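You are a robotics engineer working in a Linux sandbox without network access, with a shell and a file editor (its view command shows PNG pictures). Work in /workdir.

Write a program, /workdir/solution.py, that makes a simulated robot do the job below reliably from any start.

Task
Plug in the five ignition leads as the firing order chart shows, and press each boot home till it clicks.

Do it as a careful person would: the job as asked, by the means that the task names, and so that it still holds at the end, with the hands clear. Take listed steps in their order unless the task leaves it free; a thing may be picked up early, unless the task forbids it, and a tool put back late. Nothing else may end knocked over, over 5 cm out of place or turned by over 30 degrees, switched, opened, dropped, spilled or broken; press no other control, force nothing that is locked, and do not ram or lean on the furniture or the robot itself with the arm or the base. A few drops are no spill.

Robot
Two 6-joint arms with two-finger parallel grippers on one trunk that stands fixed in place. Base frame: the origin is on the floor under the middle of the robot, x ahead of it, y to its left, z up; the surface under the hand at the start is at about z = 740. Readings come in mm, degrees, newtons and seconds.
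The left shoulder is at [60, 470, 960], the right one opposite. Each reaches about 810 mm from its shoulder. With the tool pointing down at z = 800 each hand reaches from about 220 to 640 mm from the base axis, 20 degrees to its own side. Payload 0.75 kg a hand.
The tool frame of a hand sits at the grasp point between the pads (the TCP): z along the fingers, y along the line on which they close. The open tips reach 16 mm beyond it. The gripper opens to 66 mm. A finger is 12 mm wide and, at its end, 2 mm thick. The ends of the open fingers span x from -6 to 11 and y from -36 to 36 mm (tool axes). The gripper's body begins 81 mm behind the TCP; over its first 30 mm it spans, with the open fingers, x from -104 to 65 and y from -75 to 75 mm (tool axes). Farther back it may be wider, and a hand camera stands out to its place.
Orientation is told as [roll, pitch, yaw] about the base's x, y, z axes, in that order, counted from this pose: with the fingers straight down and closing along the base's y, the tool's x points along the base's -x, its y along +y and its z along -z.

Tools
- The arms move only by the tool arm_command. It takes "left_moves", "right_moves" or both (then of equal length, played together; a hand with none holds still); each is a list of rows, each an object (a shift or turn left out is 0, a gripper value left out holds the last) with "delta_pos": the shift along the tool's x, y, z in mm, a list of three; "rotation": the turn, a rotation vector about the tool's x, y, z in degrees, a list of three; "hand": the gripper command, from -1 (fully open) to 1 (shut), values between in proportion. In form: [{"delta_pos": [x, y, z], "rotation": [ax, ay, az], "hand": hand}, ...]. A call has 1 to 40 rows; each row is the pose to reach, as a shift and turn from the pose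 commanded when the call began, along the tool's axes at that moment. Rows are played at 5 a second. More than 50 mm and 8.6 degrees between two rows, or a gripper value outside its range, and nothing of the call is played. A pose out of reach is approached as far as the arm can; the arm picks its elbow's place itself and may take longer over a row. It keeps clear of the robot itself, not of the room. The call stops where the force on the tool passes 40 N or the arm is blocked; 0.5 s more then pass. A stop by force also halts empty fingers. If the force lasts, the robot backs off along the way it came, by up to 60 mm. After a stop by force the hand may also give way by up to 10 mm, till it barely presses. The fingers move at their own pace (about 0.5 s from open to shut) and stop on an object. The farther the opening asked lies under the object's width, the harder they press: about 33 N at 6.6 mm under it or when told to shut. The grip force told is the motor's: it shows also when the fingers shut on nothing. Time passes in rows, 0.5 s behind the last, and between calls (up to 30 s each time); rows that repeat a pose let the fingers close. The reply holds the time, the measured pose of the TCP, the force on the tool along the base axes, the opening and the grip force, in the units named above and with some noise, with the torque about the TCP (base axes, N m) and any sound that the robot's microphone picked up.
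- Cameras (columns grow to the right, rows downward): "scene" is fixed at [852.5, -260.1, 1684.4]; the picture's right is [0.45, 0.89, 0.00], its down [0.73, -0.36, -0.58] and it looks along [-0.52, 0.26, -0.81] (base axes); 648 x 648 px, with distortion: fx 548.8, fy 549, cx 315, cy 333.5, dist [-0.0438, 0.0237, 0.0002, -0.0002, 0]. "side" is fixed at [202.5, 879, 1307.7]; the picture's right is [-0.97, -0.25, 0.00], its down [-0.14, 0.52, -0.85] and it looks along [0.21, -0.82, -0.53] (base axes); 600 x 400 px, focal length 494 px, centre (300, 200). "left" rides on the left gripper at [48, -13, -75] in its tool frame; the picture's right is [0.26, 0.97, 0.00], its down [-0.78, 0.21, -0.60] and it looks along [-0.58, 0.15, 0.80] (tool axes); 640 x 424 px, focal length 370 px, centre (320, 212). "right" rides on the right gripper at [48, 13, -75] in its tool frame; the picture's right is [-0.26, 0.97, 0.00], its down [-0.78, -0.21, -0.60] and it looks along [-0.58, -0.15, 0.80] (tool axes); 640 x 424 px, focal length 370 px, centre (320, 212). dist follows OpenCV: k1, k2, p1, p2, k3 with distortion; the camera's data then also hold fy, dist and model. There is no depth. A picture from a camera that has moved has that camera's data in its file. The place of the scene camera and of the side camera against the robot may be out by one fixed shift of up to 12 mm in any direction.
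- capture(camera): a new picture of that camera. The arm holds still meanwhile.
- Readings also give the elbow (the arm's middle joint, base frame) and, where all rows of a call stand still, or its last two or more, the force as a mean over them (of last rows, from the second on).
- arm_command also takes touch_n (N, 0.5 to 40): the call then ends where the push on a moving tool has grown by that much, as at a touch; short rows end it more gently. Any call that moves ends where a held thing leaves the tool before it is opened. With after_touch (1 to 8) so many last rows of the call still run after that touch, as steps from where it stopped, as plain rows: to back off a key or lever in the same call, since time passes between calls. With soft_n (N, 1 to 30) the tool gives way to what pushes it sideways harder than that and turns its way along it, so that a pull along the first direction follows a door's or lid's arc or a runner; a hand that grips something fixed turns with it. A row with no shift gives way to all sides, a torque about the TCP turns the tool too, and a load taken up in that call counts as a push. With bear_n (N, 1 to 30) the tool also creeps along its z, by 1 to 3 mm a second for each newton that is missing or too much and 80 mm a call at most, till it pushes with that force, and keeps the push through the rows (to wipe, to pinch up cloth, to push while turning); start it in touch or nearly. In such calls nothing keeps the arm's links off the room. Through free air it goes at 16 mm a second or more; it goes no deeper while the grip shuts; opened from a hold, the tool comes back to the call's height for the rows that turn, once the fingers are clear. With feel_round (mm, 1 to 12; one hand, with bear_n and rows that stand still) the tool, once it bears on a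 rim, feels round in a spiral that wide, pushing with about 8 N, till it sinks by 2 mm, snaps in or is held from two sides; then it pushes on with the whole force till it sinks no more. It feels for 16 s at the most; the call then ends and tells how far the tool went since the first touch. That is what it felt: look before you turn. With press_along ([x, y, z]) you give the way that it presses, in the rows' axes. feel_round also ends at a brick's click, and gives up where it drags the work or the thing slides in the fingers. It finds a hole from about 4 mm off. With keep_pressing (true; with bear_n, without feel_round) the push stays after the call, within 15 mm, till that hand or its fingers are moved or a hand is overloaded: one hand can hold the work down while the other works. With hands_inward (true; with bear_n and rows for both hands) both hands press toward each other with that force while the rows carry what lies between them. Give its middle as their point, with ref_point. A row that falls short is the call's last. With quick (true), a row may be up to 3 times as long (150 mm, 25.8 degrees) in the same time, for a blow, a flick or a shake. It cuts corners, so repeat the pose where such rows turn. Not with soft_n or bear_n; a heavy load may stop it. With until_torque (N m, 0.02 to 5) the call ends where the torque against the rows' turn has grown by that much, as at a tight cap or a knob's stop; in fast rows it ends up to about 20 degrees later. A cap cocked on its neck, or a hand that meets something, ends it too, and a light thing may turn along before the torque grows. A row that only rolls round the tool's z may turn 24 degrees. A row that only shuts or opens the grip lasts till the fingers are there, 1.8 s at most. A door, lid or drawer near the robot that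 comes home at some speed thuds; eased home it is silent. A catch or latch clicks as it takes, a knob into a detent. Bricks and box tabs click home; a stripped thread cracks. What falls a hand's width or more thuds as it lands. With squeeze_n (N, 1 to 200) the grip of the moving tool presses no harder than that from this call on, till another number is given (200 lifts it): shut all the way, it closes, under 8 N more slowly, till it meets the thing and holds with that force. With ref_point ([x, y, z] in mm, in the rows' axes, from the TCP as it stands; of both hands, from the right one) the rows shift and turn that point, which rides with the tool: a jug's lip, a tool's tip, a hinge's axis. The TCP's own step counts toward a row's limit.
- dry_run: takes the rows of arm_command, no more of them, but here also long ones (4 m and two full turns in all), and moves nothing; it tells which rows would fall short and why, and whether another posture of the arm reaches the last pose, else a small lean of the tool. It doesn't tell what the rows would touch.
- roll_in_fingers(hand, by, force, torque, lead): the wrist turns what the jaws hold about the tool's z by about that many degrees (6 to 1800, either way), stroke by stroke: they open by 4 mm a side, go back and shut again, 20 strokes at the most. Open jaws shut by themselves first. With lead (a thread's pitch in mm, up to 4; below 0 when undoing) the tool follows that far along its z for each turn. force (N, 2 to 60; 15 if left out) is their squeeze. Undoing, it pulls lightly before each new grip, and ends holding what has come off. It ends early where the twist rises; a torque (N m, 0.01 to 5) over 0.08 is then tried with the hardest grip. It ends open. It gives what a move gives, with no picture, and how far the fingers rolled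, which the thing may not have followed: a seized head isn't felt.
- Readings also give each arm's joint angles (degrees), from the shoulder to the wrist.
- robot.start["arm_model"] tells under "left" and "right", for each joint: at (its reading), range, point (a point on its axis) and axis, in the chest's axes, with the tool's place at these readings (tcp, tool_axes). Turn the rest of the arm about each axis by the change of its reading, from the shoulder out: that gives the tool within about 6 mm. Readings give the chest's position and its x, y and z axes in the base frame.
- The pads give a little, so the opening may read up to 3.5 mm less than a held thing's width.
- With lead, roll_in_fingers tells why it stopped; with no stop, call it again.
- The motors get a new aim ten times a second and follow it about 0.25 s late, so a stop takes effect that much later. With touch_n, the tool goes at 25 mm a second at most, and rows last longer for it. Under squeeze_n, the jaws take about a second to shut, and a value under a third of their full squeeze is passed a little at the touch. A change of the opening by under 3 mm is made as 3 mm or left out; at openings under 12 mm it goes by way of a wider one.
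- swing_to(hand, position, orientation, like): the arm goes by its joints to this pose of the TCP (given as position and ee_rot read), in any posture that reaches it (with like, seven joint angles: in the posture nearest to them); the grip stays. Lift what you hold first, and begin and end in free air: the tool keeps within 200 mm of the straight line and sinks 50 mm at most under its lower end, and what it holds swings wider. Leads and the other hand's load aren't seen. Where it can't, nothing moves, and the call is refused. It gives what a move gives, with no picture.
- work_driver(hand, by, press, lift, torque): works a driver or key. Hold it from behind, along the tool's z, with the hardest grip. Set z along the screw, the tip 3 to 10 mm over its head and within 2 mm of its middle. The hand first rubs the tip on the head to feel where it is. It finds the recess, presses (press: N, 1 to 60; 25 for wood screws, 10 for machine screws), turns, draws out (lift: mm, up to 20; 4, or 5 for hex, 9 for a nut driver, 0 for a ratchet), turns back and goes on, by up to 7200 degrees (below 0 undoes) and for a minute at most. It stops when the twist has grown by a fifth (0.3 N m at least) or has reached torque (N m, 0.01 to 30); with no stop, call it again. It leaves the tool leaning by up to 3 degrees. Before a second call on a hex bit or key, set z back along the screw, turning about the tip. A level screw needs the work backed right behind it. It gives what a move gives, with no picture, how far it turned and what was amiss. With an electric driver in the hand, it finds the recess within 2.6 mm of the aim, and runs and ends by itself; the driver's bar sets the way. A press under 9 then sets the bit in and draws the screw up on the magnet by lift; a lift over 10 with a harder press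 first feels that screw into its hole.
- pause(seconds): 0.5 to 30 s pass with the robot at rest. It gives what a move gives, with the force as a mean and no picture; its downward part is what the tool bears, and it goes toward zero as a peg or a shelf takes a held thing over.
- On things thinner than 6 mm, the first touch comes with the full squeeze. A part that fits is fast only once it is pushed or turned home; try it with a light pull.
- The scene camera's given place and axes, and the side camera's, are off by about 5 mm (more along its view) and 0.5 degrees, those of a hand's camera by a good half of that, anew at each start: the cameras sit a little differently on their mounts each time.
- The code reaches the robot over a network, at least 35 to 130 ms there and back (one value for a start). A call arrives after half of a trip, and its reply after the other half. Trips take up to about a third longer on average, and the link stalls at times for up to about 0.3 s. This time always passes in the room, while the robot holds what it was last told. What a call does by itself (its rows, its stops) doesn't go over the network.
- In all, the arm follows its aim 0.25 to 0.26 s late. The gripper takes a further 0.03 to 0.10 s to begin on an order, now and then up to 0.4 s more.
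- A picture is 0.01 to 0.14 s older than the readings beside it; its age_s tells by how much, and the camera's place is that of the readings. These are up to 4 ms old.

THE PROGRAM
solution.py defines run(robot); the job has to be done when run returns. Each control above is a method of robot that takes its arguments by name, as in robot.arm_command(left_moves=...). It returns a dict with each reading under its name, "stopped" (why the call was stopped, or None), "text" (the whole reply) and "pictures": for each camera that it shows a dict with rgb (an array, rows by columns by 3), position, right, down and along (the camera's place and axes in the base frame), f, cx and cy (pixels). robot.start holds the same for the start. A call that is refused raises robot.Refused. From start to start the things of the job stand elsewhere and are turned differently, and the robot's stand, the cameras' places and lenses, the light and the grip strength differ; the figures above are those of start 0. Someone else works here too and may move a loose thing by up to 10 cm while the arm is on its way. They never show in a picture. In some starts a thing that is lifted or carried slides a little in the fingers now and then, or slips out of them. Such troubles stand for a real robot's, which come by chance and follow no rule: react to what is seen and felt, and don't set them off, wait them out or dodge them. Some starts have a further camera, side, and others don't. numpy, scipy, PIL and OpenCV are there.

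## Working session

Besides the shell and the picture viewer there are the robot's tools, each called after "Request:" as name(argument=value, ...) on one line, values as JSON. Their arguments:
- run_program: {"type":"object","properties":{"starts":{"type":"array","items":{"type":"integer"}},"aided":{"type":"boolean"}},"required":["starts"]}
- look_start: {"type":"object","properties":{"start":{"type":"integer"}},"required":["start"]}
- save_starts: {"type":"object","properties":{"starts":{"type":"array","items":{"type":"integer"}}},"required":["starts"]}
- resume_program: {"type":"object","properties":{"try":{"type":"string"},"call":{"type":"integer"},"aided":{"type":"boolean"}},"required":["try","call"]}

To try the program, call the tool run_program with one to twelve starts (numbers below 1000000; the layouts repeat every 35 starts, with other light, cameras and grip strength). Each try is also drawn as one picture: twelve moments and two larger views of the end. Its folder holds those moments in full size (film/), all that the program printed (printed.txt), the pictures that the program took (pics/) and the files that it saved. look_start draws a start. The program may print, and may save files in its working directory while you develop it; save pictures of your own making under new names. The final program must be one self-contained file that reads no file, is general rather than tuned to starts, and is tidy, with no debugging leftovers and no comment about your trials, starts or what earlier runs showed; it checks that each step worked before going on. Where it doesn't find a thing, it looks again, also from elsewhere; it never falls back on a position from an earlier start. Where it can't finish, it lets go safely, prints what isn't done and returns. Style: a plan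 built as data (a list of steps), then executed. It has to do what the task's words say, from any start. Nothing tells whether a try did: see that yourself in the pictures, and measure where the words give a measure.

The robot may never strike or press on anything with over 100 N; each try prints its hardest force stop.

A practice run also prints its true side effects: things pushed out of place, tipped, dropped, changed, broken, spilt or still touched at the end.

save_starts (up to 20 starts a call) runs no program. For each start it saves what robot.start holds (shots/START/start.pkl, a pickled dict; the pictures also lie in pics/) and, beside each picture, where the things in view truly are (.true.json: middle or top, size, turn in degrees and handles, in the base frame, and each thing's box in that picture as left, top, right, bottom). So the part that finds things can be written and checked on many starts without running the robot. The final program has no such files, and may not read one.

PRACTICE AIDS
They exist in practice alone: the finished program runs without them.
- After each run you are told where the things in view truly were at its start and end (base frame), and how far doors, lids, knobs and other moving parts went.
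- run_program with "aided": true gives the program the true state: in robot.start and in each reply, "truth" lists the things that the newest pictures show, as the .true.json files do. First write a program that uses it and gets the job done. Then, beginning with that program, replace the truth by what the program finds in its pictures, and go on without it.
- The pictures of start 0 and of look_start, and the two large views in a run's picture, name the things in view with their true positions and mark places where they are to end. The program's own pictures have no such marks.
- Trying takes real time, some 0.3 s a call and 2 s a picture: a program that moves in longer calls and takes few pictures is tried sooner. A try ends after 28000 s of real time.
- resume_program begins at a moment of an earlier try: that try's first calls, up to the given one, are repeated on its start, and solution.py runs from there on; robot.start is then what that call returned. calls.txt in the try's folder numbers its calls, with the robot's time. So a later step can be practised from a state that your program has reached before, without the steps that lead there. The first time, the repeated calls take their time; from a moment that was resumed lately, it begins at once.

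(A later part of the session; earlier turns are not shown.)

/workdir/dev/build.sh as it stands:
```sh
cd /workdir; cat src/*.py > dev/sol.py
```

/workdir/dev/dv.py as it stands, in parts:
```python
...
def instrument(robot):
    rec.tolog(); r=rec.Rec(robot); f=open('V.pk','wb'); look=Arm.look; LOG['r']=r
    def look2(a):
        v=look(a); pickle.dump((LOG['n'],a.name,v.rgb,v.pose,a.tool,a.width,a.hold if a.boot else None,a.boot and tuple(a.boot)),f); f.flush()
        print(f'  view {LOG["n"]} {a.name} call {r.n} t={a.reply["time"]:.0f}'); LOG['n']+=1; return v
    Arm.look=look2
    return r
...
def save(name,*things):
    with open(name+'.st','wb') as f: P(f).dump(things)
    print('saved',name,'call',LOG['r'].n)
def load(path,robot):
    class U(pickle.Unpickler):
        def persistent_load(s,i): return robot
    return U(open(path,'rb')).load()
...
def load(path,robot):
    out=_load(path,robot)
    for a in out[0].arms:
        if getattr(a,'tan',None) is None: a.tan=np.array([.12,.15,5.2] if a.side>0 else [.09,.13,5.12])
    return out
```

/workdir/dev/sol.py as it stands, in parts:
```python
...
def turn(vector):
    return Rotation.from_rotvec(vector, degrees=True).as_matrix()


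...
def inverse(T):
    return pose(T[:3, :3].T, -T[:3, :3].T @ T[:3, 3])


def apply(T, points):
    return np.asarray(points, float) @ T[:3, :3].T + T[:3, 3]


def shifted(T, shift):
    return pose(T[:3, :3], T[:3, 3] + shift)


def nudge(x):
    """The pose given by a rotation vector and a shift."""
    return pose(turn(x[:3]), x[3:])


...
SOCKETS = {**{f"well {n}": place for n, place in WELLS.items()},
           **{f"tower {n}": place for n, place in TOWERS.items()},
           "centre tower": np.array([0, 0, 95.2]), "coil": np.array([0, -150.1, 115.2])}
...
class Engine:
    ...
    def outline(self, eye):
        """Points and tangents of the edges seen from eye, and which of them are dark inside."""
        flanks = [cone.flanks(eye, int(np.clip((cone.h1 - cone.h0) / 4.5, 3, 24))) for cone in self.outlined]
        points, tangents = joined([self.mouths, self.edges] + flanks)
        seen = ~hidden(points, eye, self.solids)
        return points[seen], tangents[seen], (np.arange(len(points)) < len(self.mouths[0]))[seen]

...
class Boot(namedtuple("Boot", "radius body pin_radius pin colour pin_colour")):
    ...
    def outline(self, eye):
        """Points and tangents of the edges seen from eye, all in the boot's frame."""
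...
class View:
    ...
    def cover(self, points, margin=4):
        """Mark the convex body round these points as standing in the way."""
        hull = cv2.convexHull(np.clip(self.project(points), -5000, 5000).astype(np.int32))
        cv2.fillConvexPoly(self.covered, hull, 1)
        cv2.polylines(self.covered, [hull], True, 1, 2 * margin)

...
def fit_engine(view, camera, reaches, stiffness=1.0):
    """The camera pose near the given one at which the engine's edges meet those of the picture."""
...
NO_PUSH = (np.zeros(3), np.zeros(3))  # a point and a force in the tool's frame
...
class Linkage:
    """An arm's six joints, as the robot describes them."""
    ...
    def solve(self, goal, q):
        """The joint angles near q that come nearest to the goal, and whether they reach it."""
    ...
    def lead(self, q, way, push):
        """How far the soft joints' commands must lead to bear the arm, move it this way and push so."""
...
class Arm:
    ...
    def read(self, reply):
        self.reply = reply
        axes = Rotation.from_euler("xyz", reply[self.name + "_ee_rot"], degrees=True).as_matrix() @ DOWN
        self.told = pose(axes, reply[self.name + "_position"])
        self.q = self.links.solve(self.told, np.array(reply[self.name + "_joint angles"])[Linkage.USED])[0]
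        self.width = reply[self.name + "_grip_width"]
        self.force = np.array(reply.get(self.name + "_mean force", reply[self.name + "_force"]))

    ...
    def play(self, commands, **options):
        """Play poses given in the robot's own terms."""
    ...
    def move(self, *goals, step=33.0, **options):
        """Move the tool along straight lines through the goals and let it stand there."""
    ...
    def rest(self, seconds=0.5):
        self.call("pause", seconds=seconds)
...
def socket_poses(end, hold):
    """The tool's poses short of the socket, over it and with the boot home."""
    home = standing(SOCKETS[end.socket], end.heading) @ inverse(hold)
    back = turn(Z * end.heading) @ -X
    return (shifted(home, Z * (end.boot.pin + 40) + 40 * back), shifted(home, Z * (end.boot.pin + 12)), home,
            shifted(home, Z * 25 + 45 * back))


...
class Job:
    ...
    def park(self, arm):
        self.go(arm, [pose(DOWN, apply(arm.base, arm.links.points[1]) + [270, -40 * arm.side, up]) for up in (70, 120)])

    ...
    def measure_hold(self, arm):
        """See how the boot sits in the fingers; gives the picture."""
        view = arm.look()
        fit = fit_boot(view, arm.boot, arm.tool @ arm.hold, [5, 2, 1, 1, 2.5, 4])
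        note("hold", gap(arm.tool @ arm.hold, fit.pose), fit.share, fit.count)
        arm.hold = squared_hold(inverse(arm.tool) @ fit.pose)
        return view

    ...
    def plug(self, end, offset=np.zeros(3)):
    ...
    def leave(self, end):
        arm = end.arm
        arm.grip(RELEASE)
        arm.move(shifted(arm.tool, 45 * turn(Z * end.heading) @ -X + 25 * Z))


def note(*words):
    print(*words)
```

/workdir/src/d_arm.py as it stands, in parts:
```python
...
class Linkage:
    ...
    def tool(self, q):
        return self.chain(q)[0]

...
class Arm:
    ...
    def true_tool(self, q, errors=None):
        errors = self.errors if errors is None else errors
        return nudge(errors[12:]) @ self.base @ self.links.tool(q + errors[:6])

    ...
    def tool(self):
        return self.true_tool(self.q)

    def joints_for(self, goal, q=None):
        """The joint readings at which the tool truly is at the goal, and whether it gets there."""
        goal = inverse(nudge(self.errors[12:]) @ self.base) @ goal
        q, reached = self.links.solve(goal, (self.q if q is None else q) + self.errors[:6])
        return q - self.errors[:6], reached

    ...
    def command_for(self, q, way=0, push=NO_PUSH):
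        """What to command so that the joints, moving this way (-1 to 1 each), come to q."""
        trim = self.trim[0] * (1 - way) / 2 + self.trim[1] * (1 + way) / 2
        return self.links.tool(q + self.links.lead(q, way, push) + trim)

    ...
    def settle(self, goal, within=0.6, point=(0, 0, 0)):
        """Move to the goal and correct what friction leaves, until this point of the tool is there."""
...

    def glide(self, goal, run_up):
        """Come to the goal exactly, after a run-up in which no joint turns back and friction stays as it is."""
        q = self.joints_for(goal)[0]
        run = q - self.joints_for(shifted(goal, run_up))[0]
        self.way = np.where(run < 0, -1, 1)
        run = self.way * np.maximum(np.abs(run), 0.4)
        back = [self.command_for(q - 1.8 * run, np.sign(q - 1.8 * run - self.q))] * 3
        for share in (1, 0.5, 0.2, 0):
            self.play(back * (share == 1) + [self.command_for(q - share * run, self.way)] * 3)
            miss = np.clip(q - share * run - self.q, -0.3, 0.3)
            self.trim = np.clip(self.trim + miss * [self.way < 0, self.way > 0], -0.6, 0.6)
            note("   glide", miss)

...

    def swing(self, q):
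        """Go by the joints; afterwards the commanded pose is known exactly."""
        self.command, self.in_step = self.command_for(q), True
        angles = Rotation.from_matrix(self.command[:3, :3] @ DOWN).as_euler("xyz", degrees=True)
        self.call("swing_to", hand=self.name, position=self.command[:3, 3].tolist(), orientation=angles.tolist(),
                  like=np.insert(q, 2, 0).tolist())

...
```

View /workdir/v/a.png

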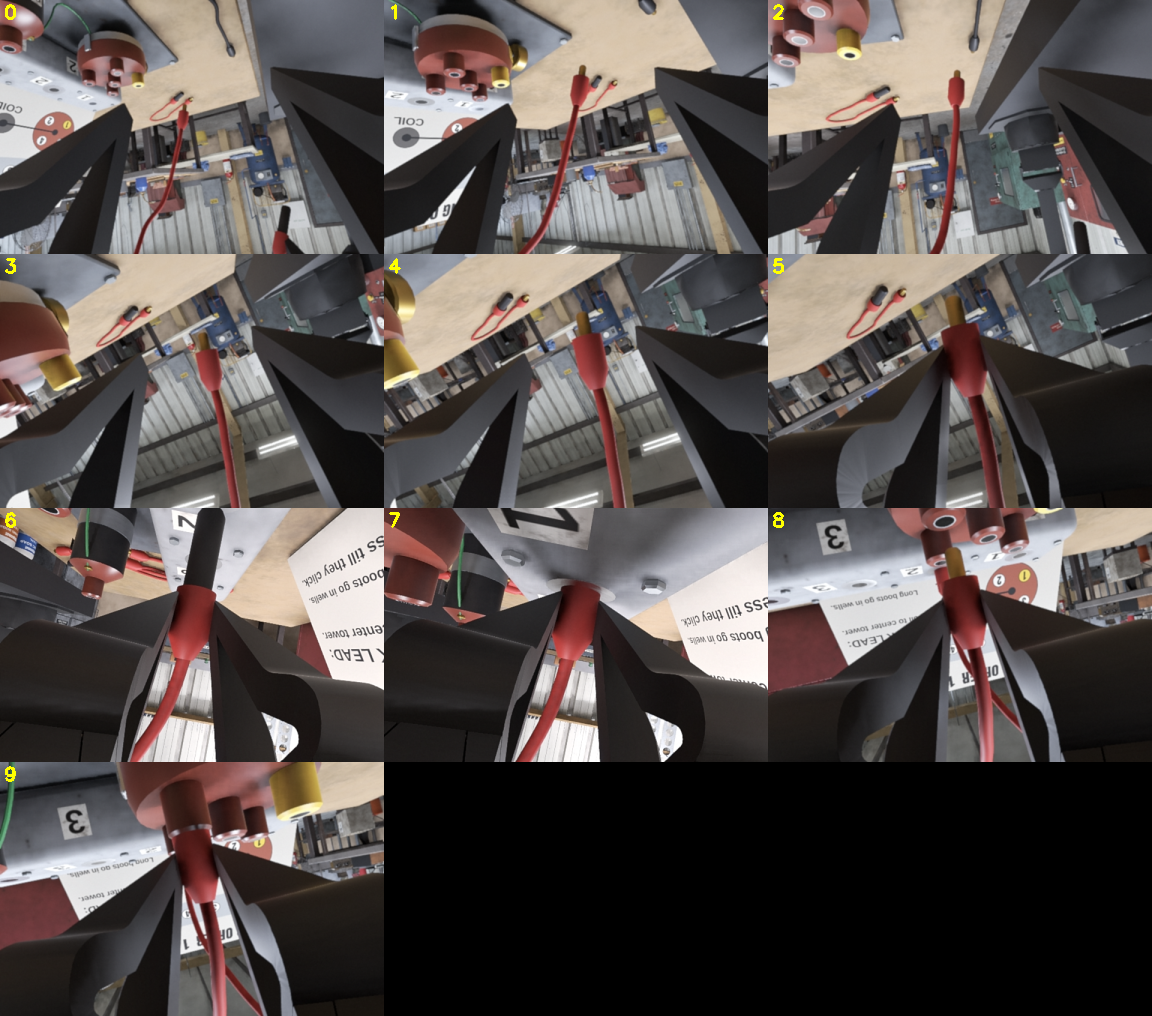

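```bash
cd /workdir/dev; cat > t11.py <<'EOF'
from dv import *
job,A,B=load('/workdir/runs/024_start0/near.st',None)
D=rec.load('/workdir/runs/027_start0')
for c,(arm,lo,hi) in enumerate(((job.arms[0],5,22),(job.arms[1],104,115))):
  cmd=arm.command; pc=pq=pj=0
  for n,(name,kw,r) in enumerate(D):
    k=arm.name+'_moves'
    if k in kw:
        cs=[cmd@nudge(np.r_[m['rotation'],m['delta_pos']]) for m in kw[k]]; cmd=cs[-1]
        arm.read(r); g=arm.links.lead(arm.q,0,NO_PUSH); qc=arm.links.solve(cmd,arm.q)[0]; J=np.array(r[arm.name+'_joint angles'])[Linkage.USED]
        if lo<=n<=hi: print(n,len(cs),'dc',qc-pc,'dq',arm.q-pq,'dj',(J-pj).round(1),'lead',qc-arm.q-g)
        pc,pq,pj=qc,arm.q,J
  print(arm.links.lead(arm.q,1,NO_PUSH)-g)
EOF
python3 t11.py
```

```text
5 6 dc [-0.06  1.73 -0.24  1.12  0.56 -0.75] dq [ 0.24  0.73 -0.42  0.96  0.49 -0.53] dj [ 0.2  0.7 -0.4  1.   0.5 -0.5] lead [-0.41  0.98  0.08  0.3   0.18 -0.22]
6 3 dc [-0.33  0.61 -0.1   0.21 -0.01 -0.4 ] dq [-0.43  0.71  0.01  0.11  0.15 -0.4 ] dj [-0.4  0.8  0.   0.1  0.1 -0.4] lead [-0.31  0.88 -0.04  0.39  0.02 -0.23]
7 3 dc [-0.02  0.1  -0.07  0.23 -0.32 -0.29] dq [-0.02  0.16  0.01  0.09 -0.19 -0.18] dj [ 0.   0.1  0.   0.1 -0.1 -0.2] lead [-0.31  0.82 -0.12  0.54 -0.11 -0.34]
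8 3 dc [-0.08  0.08 -0.    0.24 -0.24 -0.3 ] dq [-0.12  0.43 -0.06  0.58  0.02 -0.34] dj [-0.1  0.4  0.   0.5  0.  -0.3] lead [-0.27  0.47 -0.07  0.2  -0.37 -0.3 ]
9 3 dc [ 0.03  0.22  0.3  -0.08 -0.64 -0.6 ] dq [ 0.06 -0.06  0.1   0.02 -0.7  -0.33] dj [ 0.   0.1  0.   0.  -0.6 -0.4] lead [-0.3   0.75  0.14  0.1  -0.31 -0.56]
10 4 dc [ 0.2  -1.66 -1.34 -0.95  1.29  2.04] dq [-0.05 -0.54 -1.25 -0.77  1.13  1.4 ] dj [-0.1 -0.7 -1.1 -0.8  1.   1.4] lead [-0.05 -0.38  0.05 -0.08 -0.14  0.08]
11 6 dc [ 0.14  0.76  0.11  0.15 -0.13 -0.26] dq [ 0.28  0.03 -0.12 -0.16  0.14  0.06] dj [ 0.3  0.1 -0.2 -0.1  0.1  0.2] lead [-0.19  0.36  0.29  0.22 -0.42 -0.24]
12 3 dc [-0.12  0.17  0.5   0.21 -0.33 -0.4 ] dq [-0.04 -0.01  0.29  0.3  -0.54 -0.68] dj [ 0.   0.   0.3  0.3 -0.4 -0.7] lead [-0.27  0.54  0.51  0.14 -0.21  0.04]
13 3 dc [-0.2   0.39  0.39  0.05  0.04 -0.  ] dq [-0.19  0.33  0.35 -0.03  0.11 -0.08] dj [-0.2  0.3  0.4  0.   0.  -0.2] lead [-0.27  0.6   0.54  0.22 -0.28  0.12]
14 3 dc [-0.08  0.2   0.12  0.17 -0.19 -0.11] dq [-0.11  0.21  0.56  0.21 -0.63 -0.06] dj [-0.1  0.2  0.5  0.2 -0.6  0. ] lead [-0.24  0.6   0.1   0.18  0.16  0.07]
15 3 dc [ 0.02  0.51 -0.04  0.19 -0.09 -0.69] dq [-0.02  0.32  0.02  0.34  0.11 -0.47] dj [ 0.   0.3  0.   0.3  0.1 -0.4] lead [-0.2   0.79  0.04  0.04 -0.05 -0.16]
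16 4 dc [ 0.13 -2.23 -0.46 -0.7   0.86  1.36] dq [ 0.01 -1.26 -0.3  -0.49  0.71  0.76] dj [ 0.  -1.3 -0.2 -0.5  0.7  0.7] lead [-0.08 -0.18 -0.12 -0.17  0.11  0.45]
17 6 dc [ 0.22  0.57  0.69  0.22 -0.11 -0.24] dq [ 0.5  -0.38  0.16 -0.1   0.16  0.27] dj [ 0.4 -0.3  0.1 -0.1  0.2  0.3] lead [-0.36  0.76  0.42  0.15 -0.16 -0.05]
18 3 dc [-0.32  0.51  0.38  0.19 -0.45 -0.59] dq [-0.35  0.52  0.42  0.25 -0.46 -0.36] dj [-0.3  0.6  0.3  0.3 -0.4 -0.4] lead [-0.33  0.76  0.37  0.09 -0.15 -0.28]
19 3 dc [-0.09  0.2   0.08  0.08 -0.16 -0.51] dq [-0.04  0.4  -0.06 -0.09 -0.17 -0.17] dj [ 0.   0.3  0.1 -0.1 -0.3 -0.2] lead [-0.37  0.57  0.51  0.27 -0.14 -0.63]
20 3 dc [-0.13 -0.06  0.22  0.26 -0.11 -0.49] dq [-0.07  0.01  0.07  0.18 -0.01 -0.77] dj [-0.1  0.   0.   0.1  0.1 -0.7] lead [-0.43  0.5   0.65  0.35 -0.24 -0.34]
21 3 dc [-0.07  0.45  0.39  0.31 -0.49 -0.39] dq [-0.07  0.05  0.66  0.48 -0.85 -0.51] dj [-0.1  0.1  0.6  0.5 -0.8 -0.5] lead [-0.44  0.9   0.39  0.18  0.13 -0.23]
22 4 dc [ 0.19 -1.75 -1.51 -0.98  1.25  1.93] dq [-0.01 -0.62 -1.29 -0.85  1.24  1.75] dj [ 0.  -0.7 -1.2 -0.8  1.2  1.7] lead [-0.23 -0.23  0.17  0.05  0.14 -0.05]
[0.29 0.36 0.45 0.13 0.13 0.3 ]
104 6 dc [ 0.61  1.21  0.49 -2.41  0.74  2.33] dq [ 0.73  0.6   0.3  -2.6   1.08  2.58] dj [ 0.8  0.7  0.3 -2.6  1.1  2.7] lead [-0.04  0.44  0.13  0.25 -0.22 -0.36]
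105 3 dc [-0.15  0.33 -0.03 -0.16 -0.5   0.44] dq [-0.1   0.02  0.04  0.01 -0.76 -0.02] dj [-0.1  0.   0.   0.  -0.8  0. ] lead [-0.09  0.75  0.06  0.08  0.04  0.1 ]
106 3 dc [-0.16  0.56  0.05 -0.44  0.13  0.69] dq [-0.07  0.59 -0.08 -0.06  0.08  0.63] dj [-0.1  0.5  0.  -0.1  0.1  0.7] lead [-0.18  0.71  0.19 -0.29  0.08  0.16]
107 3 dc [-0.18  0.15  0.21 -0.48 -0.04  0.43] dq [-0.24  0.    0.32 -0.87 -0.08  0.55] dj [-0.2  0.1  0.2 -0.7 -0.1  0.4] lead [-0.12  0.86  0.08  0.1   0.12  0.03]
108 3 dc [ 0.05  0.79  0.02 -0.23 -0.17  0.76] dq [ 0.    0.46 -0.14 -0.36  0.06  0.53] dj [ 0.   0.4  0.  -0.6  0.   0.6] lead [-0.07  1.19  0.23  0.23 -0.11  0.27]
109 4 dc [ 0.06 -2.26 -0.64  1.29  0.36 -2.29] dq [-0.09 -1.15 -0.04  1.12  0.12 -1.66] dj [-0.1 -1.1 -0.1  1.3  0.3 -1.7] lead [ 0.08  0.07 -0.37  0.4   0.14 -0.37]
110 6 dc [ 0.19  0.82 -0.04  0.14  0.13 -0.06] dq [ 0.29  0.22 -0.68  0.55  0.11 -0.56] dj [ 0.3  0.2 -0.7  0.4  0.1 -0.5] lead [-0.03  0.68  0.27 -0.01  0.17  0.13]
111 3 dc [-0.11  0.25  0.4  -0.54 -0.16  0.76] dq [ 0.01  0.23  0.34 -0.74 -0.04  0.91] dj [ 0.   0.3  0.4 -0.7 -0.1  0.9] lead [-0.15  0.7   0.33  0.18  0.05 -0.02]
112 3 dc [-0.24  0.29  0.18 -0.07 -0.24  0.24] dq [-0.2   0.14  0.46 -0.18 -0.27  0.36] dj [-0.2  0.1  0.5 -0.1 -0.3  0.3] lead [-0.18  0.85  0.05  0.28  0.07 -0.13]
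113 3 dc [-0.12  0.32 -0.2  -0.08 -0.05  0.15] dq [-0.12  0.38 -0.01 -0.2  -0.09  0.24] dj [-0.1  0.3  0.  -0.2 -0.1  0.3] lead [-0.18  0.79 -0.14  0.4   0.1  -0.22]
114 3 dc [-0.01  0.58 -0.06 -0.41 -0.18  0.8 ] dq [ 0.09  0.15 -0.01 -0.55  0.25  0.67] dj [ 0.1  0.2 -0.1 -0.6  0.3  0.7] lead [-0.28  1.22 -0.19  0.54 -0.33 -0.09]
115 4 dc [ 0.21 -2.39 -0.2   1.02  0.42 -1.92] dq [-0.16 -1.28 -0.06  1.47  0.02 -1.99] dj [-0.2 -1.3  0.   1.5  0.  -2. ] lead [ 0.09  0.09 -0.32  0.1   0.09 -0.01]
[0.29 0.37 0.45 0.13 0.13 0.3 ]
```

```bash
cd /workdir; cat > solution.py <<'EOF'
import sys; sys.path.insert(0,'/workdir/dev')
from dv import *
def run(robot):
    robot=instrument(robot); job,A,B=load('/workdir/runs/024_start0/near.st',robot)
    arm=A.arm; T=arm.tool
    def series(name,step,n,rows):
        out=[]
        for k in range(n):
            c=arm.command
            arm.play([shifted(c,np.array(step)*min(1,(i+1)/max(1,rows-2))) for i in range(rows)])
            out.append(arm.told[:3,3]-arm.command[:3,3])
        print(name,step,rows); print(np.array(out).T.round(1))
    arm.move(shifted(T,Z*40))
    series('down',[0,0,-5],2,3)
    series('down',[0,0,-.5],20,1)
    series('still',[0,0,0],10,1)
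    series('down',[0,0,-.5],14,4)
    series('down',[0,0,-2],10,8)
    out=[]
    for k in range(6): arm.rest(1); out.append(arm.told[:3,3]-arm.command[:3,3])
    print(np.array(out).T.round(1))
EOF
```

```text
(no output)
```

Request:
resume_program(try="024_start0", call=79)

```text
start 0: the program ran to its end; ended at 222 s after 63 calls; force stops 0; side effects: spark lead a is still touched; spark lead b is still touched; picture: runs/028_start0/film.png
truly, at the start (base frame, mm): red ignition lead middle [517.0, 479.0, 744.0]; red short boot middle [402.0, 426.0, 748.0], turned 126.0 degrees; red long boot middle [423.0, 377.0, 749.0], turned 126.0 degrees; red ignition lead middle [437.0, 321.0, 744.0]; red short boot middle [319.0, 277.0, 748.0], turned 122.0 degrees; red long boot middle [337.0, 226.0, 749.0], turned 122.0 degrees; red ignition lead middle [495.0, -293.0, 744.0]; red short boot middle [395.0, -216.0, 748.0], turned 65.0 degrees; red long boot middle [362.0, -258.0, 749.0], turned 65.0 degrees; red ignition lead middle [371.0, -294.0, 746.0]; red short boot middle [243.0, -269.0, 748.0], turned 113.0 degrees; red long boot middle [253.0, -321.0, 749.0], turned 113.0 degrees; black ignition lead middle [228.0, 72.0, 744.0]; black short boot middle [225.0, 229.0, 748.0], turned 1.0 degrees; black short boot middle [231.0, -85.0, 748.0], turned -179.0 degrees
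truly, at the end (base frame, mm): red ignition lead middle [517.0, 479.0, 744.0]; red short boot middle [402.0, 426.0, 748.0], turned 126.0 degrees; red long boot middle [423.0, 377.0, 749.0], turned 126.0 degrees; red ignition lead middle [414.0, 58.0, 1007.0]; red short boot middle [336.0, 23.0, 897.0], turned -154.0 degrees; red long boot middle [513.0, 82.0, 889.0], turned -76.0 degrees; red ignition lead middle [495.0, -293.0, 744.0]; red short boot middle [395.0, -216.0, 748.0], turned 65.0 degrees; red long boot middle [362.0, -258.0, 749.0], turned 65.0 degrees; red ignition lead middle [371.0, -294.0, 746.0]; red short boot middle [243.0, -269.0, 748.0], turned 113.0 degrees; red long boot middle [253.0, -321.0, 749.0], turned 113.0 degrees; black ignition lead middle [228.0, 72.0, 744.0]; black short boot middle [225.0, 229.0, 748.0], turned 1.0 degrees; black short boot middle [231.0, -85.0, 748.0], turned -179.0 degrees; firing order chart middle [722.0, 64.0, 873.0], turned -92.0 degrees
```

```bash
cd /workdir; cat runs/028_start0/log.txt
```

```text
down [0, 0, -5] 3
[[ -0.8  -0.3]
 [  1.5   1.3]
 [-13.1  -9.4]]
down [0, 0, -0.5] 1
[[ -1.   -1.1  -1.1  -1.1  -1.3  -1.2  -1.2  -0.8  -0.8  -0.8  -0.6  -0.6  -0.7  -0.8  -0.9  -0.9  -1.   -1.2  -0.7  -0.8]
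 [  1.6   1.5   1.5   1.4   1.3   1.3   1.4   1.5   1.5   1.5   1.5   1.5   1.5   1.4   1.1   1.1   1.1   1.4   1.3   1.3]
 [-10.3 -10.   -9.7  -9.3  -9.1  -8.8  -8.5  -8.3  -8.   -7.7  -8.3  -8.1  -7.8  -7.5  -7.9  -7.7  -7.4  -7.3  -8.   -7.7]]
still [0, 0, 0] 1
[[ -0.8  -1.2  -1.3  -1.3  -1.2  -1.5  -1.5  -1.5  -1.6  -1.6]
 [  1.4   1.6   1.6   1.6   1.5   1.6   1.6   1.6   1.6   1.6]
 [ -7.9  -8.3  -8.5  -8.7  -8.7  -9.8  -9.9 -10.  -10.1 -10.3]]
down [0, 0, -0.5] 4
[[ -1.4  -1.4  -1.6  -1.7  -1.4  -1.5  -1.6  -1.5  -1.2  -1.2  -1.3  -1.2  -0.6  -0.8]
 [  1.5   1.5   1.8   1.8   1.8   1.6   1.5   1.6   1.7   1.7   1.8   1.9   1.8   1.7]
 [-10.   -9.8 -10.1  -9.8  -9.6  -9.4  -9.1  -8.9  -8.7  -8.6  -8.5  -8.4  -8.5  -9. ]]
down [0, 0, -2] 8
[[-0.4 -1.1 -0.5 -0.5 -1.1 -1.3 -0.9 -0.6 -0.7 -0.8]
 [ 1.3  1.9  1.8  1.6  1.8  1.9  1.9  1.6  1.8  1.9]
 [-8.6 -9.1 -7.9 -7.7 -8.8 -8.8 -7.9 -7.9 -8.2 -8.2]]
[[ -0.9  -1.1  -1.1  -1.   -1.1  -1.1]
 [  2.    2.    2.1   2.2   2.3   2.3]
 [ -8.6  -8.7  -9.   -9.6  -9.9 -10.1]]
```

```bash
cd /workdir; python3 - <<'EOF'
p='src/d_arm.py'; s=open(p).read()
a=s.index("    def glide("); b=s.index("    def swing(")
s=s[:a]+'''    def glide(self, goals):
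        """Go through close poses in small steady steps, with the friction taken up once and kept so."""
        path = [self.joints_for(goal)[0] for goal in goals]
        self.way, self.extra = np.clip((path[-1] - path[0]) / 0.4, -0.8, 0.8), 0
        for q in path:
            self.play([self.command_for(q + self.extra, self.way)] * 2)
            self.extra += 0.45 * np.clip(q - self.q, -0.4, 0.4)
            note("   glide", self.tool[:3, 3] - self.true_tool(q)[:3, 3])

    def push(self, goal, point, force):
        """Go on from a glide toward the goal, and press so with this point of the tool."""
        q = self.joints_for(goal)[0] + self.extra
        self.play([self.command_for(q, self.way, (point, goal[:3, :3].T @ force))] * 3)

'''+s[b:]
open(p,'w').write(s)
EOF
sh dev/build.sh; cat > solution.py <<'EOF'
import sys; sys.path.insert(0,'/workdir/dev')
from dv import *
def run(robot):
    robot=instrument(robot); job,A,B=load('/workdir/runs/024_start0/near.st',robot)
    try:
        for end in (A,B):
            arm, boot, socket = end.arm, end.boot, SOCKETS[end.socket]
            arm.settle(socket_poses(end, arm.hold)[1], 1.5)
            view = job.measure_hold(arm); frame = arm.tool @ arm.hold
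            view.cover(apply(frame, boot.outline(apply(inverse(frame), view.eye))[0]), 3)
            fit = fit_engine(view, view.pose, (8, 5, 3, 2, 2))
            fix, tip = fit.pose @ inverse(view.pose), apply(arm.hold, boot.tip)
            home = socket_poses(end, arm.hold)[2]; bias=-1.1*turn(Z*end.heading)@X
            def at(depth,off=(0,0)): return inverse(fix) @ shifted(home, bias+np.r_[off,0] + Z * (boot.pin - depth))
            def where(): return apply(fix @ arm.tool, tip) - socket-bias
            for off in ((0,0),(1.5,0),(0,1.5),(-1.5,0),(0,-1.5),(2.5,0),(0,2.5),(-2.5,0),(0,-2.5),(0,0)):
                arm.settle(at(-10,off),1,tip)
                arm.glide([at(-h,off) for h in (8,6,4.5,3,2,1)]); w0=where(); arm.push(at(2,off),tip,0*Z); w1=where(); arm.push(at(4,off),tip,-4*Z); print('own',off,w0,w1,where(),arm.force)
                arm.move(at(-7,where()[:2]))
            job.measure_hold(arm)
            job.plug(end); job.leave(end); job.park(arm)
    except Exception: traceback.print_exc(file=sys.stdout); save("fail",job,A,B)
EOF
```

```text
(no output)
```

Request:
resume_program(try="024_start0", call=79)

```text
start 0: the program ran to its end; ended at 506 s after 301 calls; force stops 0; side effects: none; picture: runs/029_start0/film.png
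truly, at the start (base frame, mm): red ignition lead middle [517.0, 479.0, 744.0]; red short boot middle [402.0, 426.0, 748.0], turned 126.0 degrees; red long boot middle [423.0, 377.0, 749.0], turned 126.0 degrees; red ignition lead middle [437.0, 321.0, 744.0]; red short boot middle [319.0, 277.0, 748.0], turned 122.0 degrees; red long boot middle [337.0, 226.0, 749.0], turned 122.0 degrees; red ignition lead middle [495.0, -293.0, 744.0]; red short boot middle [395.0, -216.0, 748.0], turned 65.0 degrees; red long boot middle [362.0, -258.0, 749.0], turned 65.0 degrees; red ignition lead middle [371.0, -294.0, 746.0]; red short boot middle [243.0, -269.0, 748.0], turned 113.0 degrees; red long boot middle [253.0, -321.0, 749.0], turned 113.0 degrees; black ignition lead middle [228.0, 72.0, 744.0]; black short boot middle [225.0, 229.0, 748.0], turned 1.0 degrees; black short boot middle [231.0, -85.0, 748.0], turned -179.0 degrees
truly, at the end (base frame, mm): red ignition lead middle [517.0, 479.0, 744.0]; red short boot middle [402.0, 426.0, 748.0], turned 126.0 degrees; red long boot middle [423.0, 377.0, 749.0], turned 126.0 degrees; red ignition lead middle [441.0, 46.0, 945.0]; red short boot middle [372.0, 34.0, 843.0], turned -152.0 degrees; red long boot middle [508.0, 43.0, 811.0], turned -76.0 degrees; red ignition lead middle [495.0, -293.0, 744.0]; red short boot middle [395.0, -216.0, 748.0], turned 65.0 degrees; red long boot middle [362.0, -258.0, 749.0], turned 65.0 degrees; red ignition lead middle [371.0, -294.0, 746.0]; red short boot middle [243.0, -269.0, 748.0], turned 113.0 degrees; red long boot middle [253.0, -321.0, 749.0], turned 113.0 degrees; black ignition lead middle [228.0, 72.0, 744.0]; black short boot middle [225.0, 229.0,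 748.0], turned 1.0 degrees; black short boot middle [231.0, -85.0, 748.0], turned -179.0 degrees
```

```bash
cd /workdir; grep -v 'glide\|^push' runs/029_start0/log.txt | cut -c1-200; grep glide runs/029_start0/log.txt | sed -n '1,12p;61,72p'
```

```text
  view 0 left call 3 t=146
hold [-0.69 -0.18  0.    0.06  0.83 -0.2 ] 0.7527706447915011 103.12957833643566
own (0, 0) [-1.49  0.88 -0.64] [-1.5   0.72 -2.13] [ 0.01  0.44 -4.88] [ 1.07 -0.85  3.19]
own (1.5, 0) [ 1.65 -0.02 -0.17] [ 2.1  -0.14 -0.98] [ 1.93 -0.48 -1.37] [-1.65  2.05  5.99]
own (0, 1.5) [1.26 1.79 1.18] [ 0.11  1.5  -2.23] [-0.22  0.55 -3.57] [ 1.76 -1.51  4.22]
own (-1.5, 0) [-2.04 -1.24  2.22] [-0.27 -0.55  0.99] [-0.94  0.29 -3.39] [-2.28  0.75  3.17]
own (0, -1.5) [ 0.09 -1.5   1.91] [ 0.31 -1.68 -1.11] [ 0.57 -1.77 -1.6 ] [ 3.59 -0.38  6.82]
own (2.5, 0) [ 2.42 -0.38  1.95] [ 2.95 -0.64 -0.15] [ 3.18 -0.76 -0.27] [ 2.38 -1.28  6.37]
own (0, 2.5) [-1.47  3.79 -0.19] [-0.8   2.41 -0.43] [-0.35  1.   -3.42] [-7.38  2.97  4.58]
own (-2.5, 0) [-2.3   1.16  0.81] [-2.2   0.96 -1.  ] [-0.52  0.06 -3.6 ] [-2.57  2.16  2.9 ]
own (0, -2.5) [-1.67 -2.81 -0.29] [-1.64 -2.97 -0.34] [-1.43 -3.09 -0.44] [-5.53  3.71  7.64]
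own (0, 0) [0.09 0.7  0.55] [ 1.6  -1.26  1.66] [ 1.49 -0.7  -1.1 ] [ 1.5  -1.32  4.81]
  view 1 left call 119 t=280
hold [-0.17 -0.3  -0.   -0.05  0.02  0.02] 0.746969314240746 102.33479605098219
  view 2 left call 121 t=282
hold [ 0.   -0.   -0.   -0.   -0.02  0.  ] 0.755160898555954 103.4570431021657
engine [ 0.03  0.32  0.25 -1.31  0.11  0.4 ] 73.60320297112628 0.504131527199495 [-0.43 -0.34  0.17]
  [142 arm_command] {'heard': 'snap'}
  view 3 left call 143 t=309
hold [ 0.41 -0.16  0.   -0.14 -0.69 -0.1 ] 0.31532562842561734 44.77623923643766
  view 4 right call 151 t=324
hold [-1.93 -0.29 -0.   -0.08  0.81  0.75] 0.5963113580363067 61.4200698777396
own (0, 0) [-0.86  2.53  1.88] [-0.16  0.49 -1.35] [-0.33 -0.23 -3.15] [-1.1  -0.68  5.1 ]
own (1.5, 0) [1.46 0.99 0.89] [ 1.64  1.02 -0.08] [ 1.95  1.19 -0.23] [-0.25  2.77  6.5 ]
own (0, 1.5) [0.18 1.31 0.47] [-0.28 -0.13 -2.17] [ 0.2   0.14 -2.48] [-1.88 -1.08  6.12]
own (-1.5, 0) [-0.44  0.26  2.74] [-0.91 -0.05 -1.63] [ 0.57  0.04 -3.35] [0.62 1.07 4.86]
own (0, -1.5) [ 0.31 -0.23  2.82] [ 0.71 -0.19 -0.38] [ 0.3  -0.58 -2.35] [ 0.03 -5.23  5.12]
own (2.5, 0) [2.59 0.54 1.82] [ 2.88  0.34 -0.18] [ 3.25  0.59 -0.17] [-1.53 -1.29  7.18]
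own (0, 2.5) [0.44 2.06 0.65] [ 0.96  1.61 -0.74] [ 1.2   1.29 -1.27] [-0.47 -2.67  6.66]
own (-2.5, 0) [-2.49  0.69  1.95] [-2.49  0.67 -0.21] [-2.14  0.95 -0.22] [-1.04 -2.57  7.48]
own (0, -2.5) [-0.44 -2.5   1.39] [ 0.16 -2.25 -0.28] [ 0.35 -0.78 -1.53] [-0.06 -1.32  5.24]
own (0, 0) [-0.23  0.13  1.87] [ 0.14 -0.47 -1.71] [ 0.8  -0.09 -3.59] [ 0.37 -0.91  5.34]
  view 5 right call 279 t=475
hold [-0.97 -0.44  0.   -0.08  1.14 -0.14] 0.5736953190165965 60.23800849674264
  view 6 right call 282 t=478
hold [-0.25  0.07 -0.    0.03 -0.09  0.04] 0.6256575071362038 65.0683807421652
engine [-0.03  0.07 -0.2  -0.4  -0.56  1.03] 123.8198812475949 0.4359854973506863 [ 1.11 -0.18 -0.51]
  [296 arm_command] {'heard': 'snap'}
  view 7 right call 297 t=496
hold [ 0.18  0.14  0.   -0.03 -0.38  0.06] 0.4573484069506743 47.56423432287013
   glide [ 0.98  0.1  -0.15]
   glide [0.41 0.2  1.03]
   glide [ 0.62  0.11 -0.38]
   glide [0.74 0.32 0.31]
   glide [-0.33  0.62 -1.12]
   glide [-1.13  0.78 -1.63]
   glide [ 1.05  0.2  -0.02]
   glide [0.7  0.42 0.86]
   glide [ 0.21  0.33 -0.77]
   glide [-1.87  0.94 -3.79]
   glide [-1.66  0.64 -2.28]
   glide [ 0.37  0.03 -1.18]
   glide [-0.19  0.31  1.35]
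   glide [0.28 0.42 2.22]
   glide [0.49 0.56 1.82]
   glide [-0.28 -0.83 -1.97]
   glide [-0.27 -0.73 -0.97]
   glide [-0.82  2.25  0.89]
   glide [0.48 1.29 3.01]
   glide [0.26 0.1  1.95]
   glide [-0.05 -0.25  0.66]
   glide [ 0.18 -0.19  1.85]
   glide [-0.08  0.55 -1.21]
   glide [-0.03  0.92 -0.11]
```

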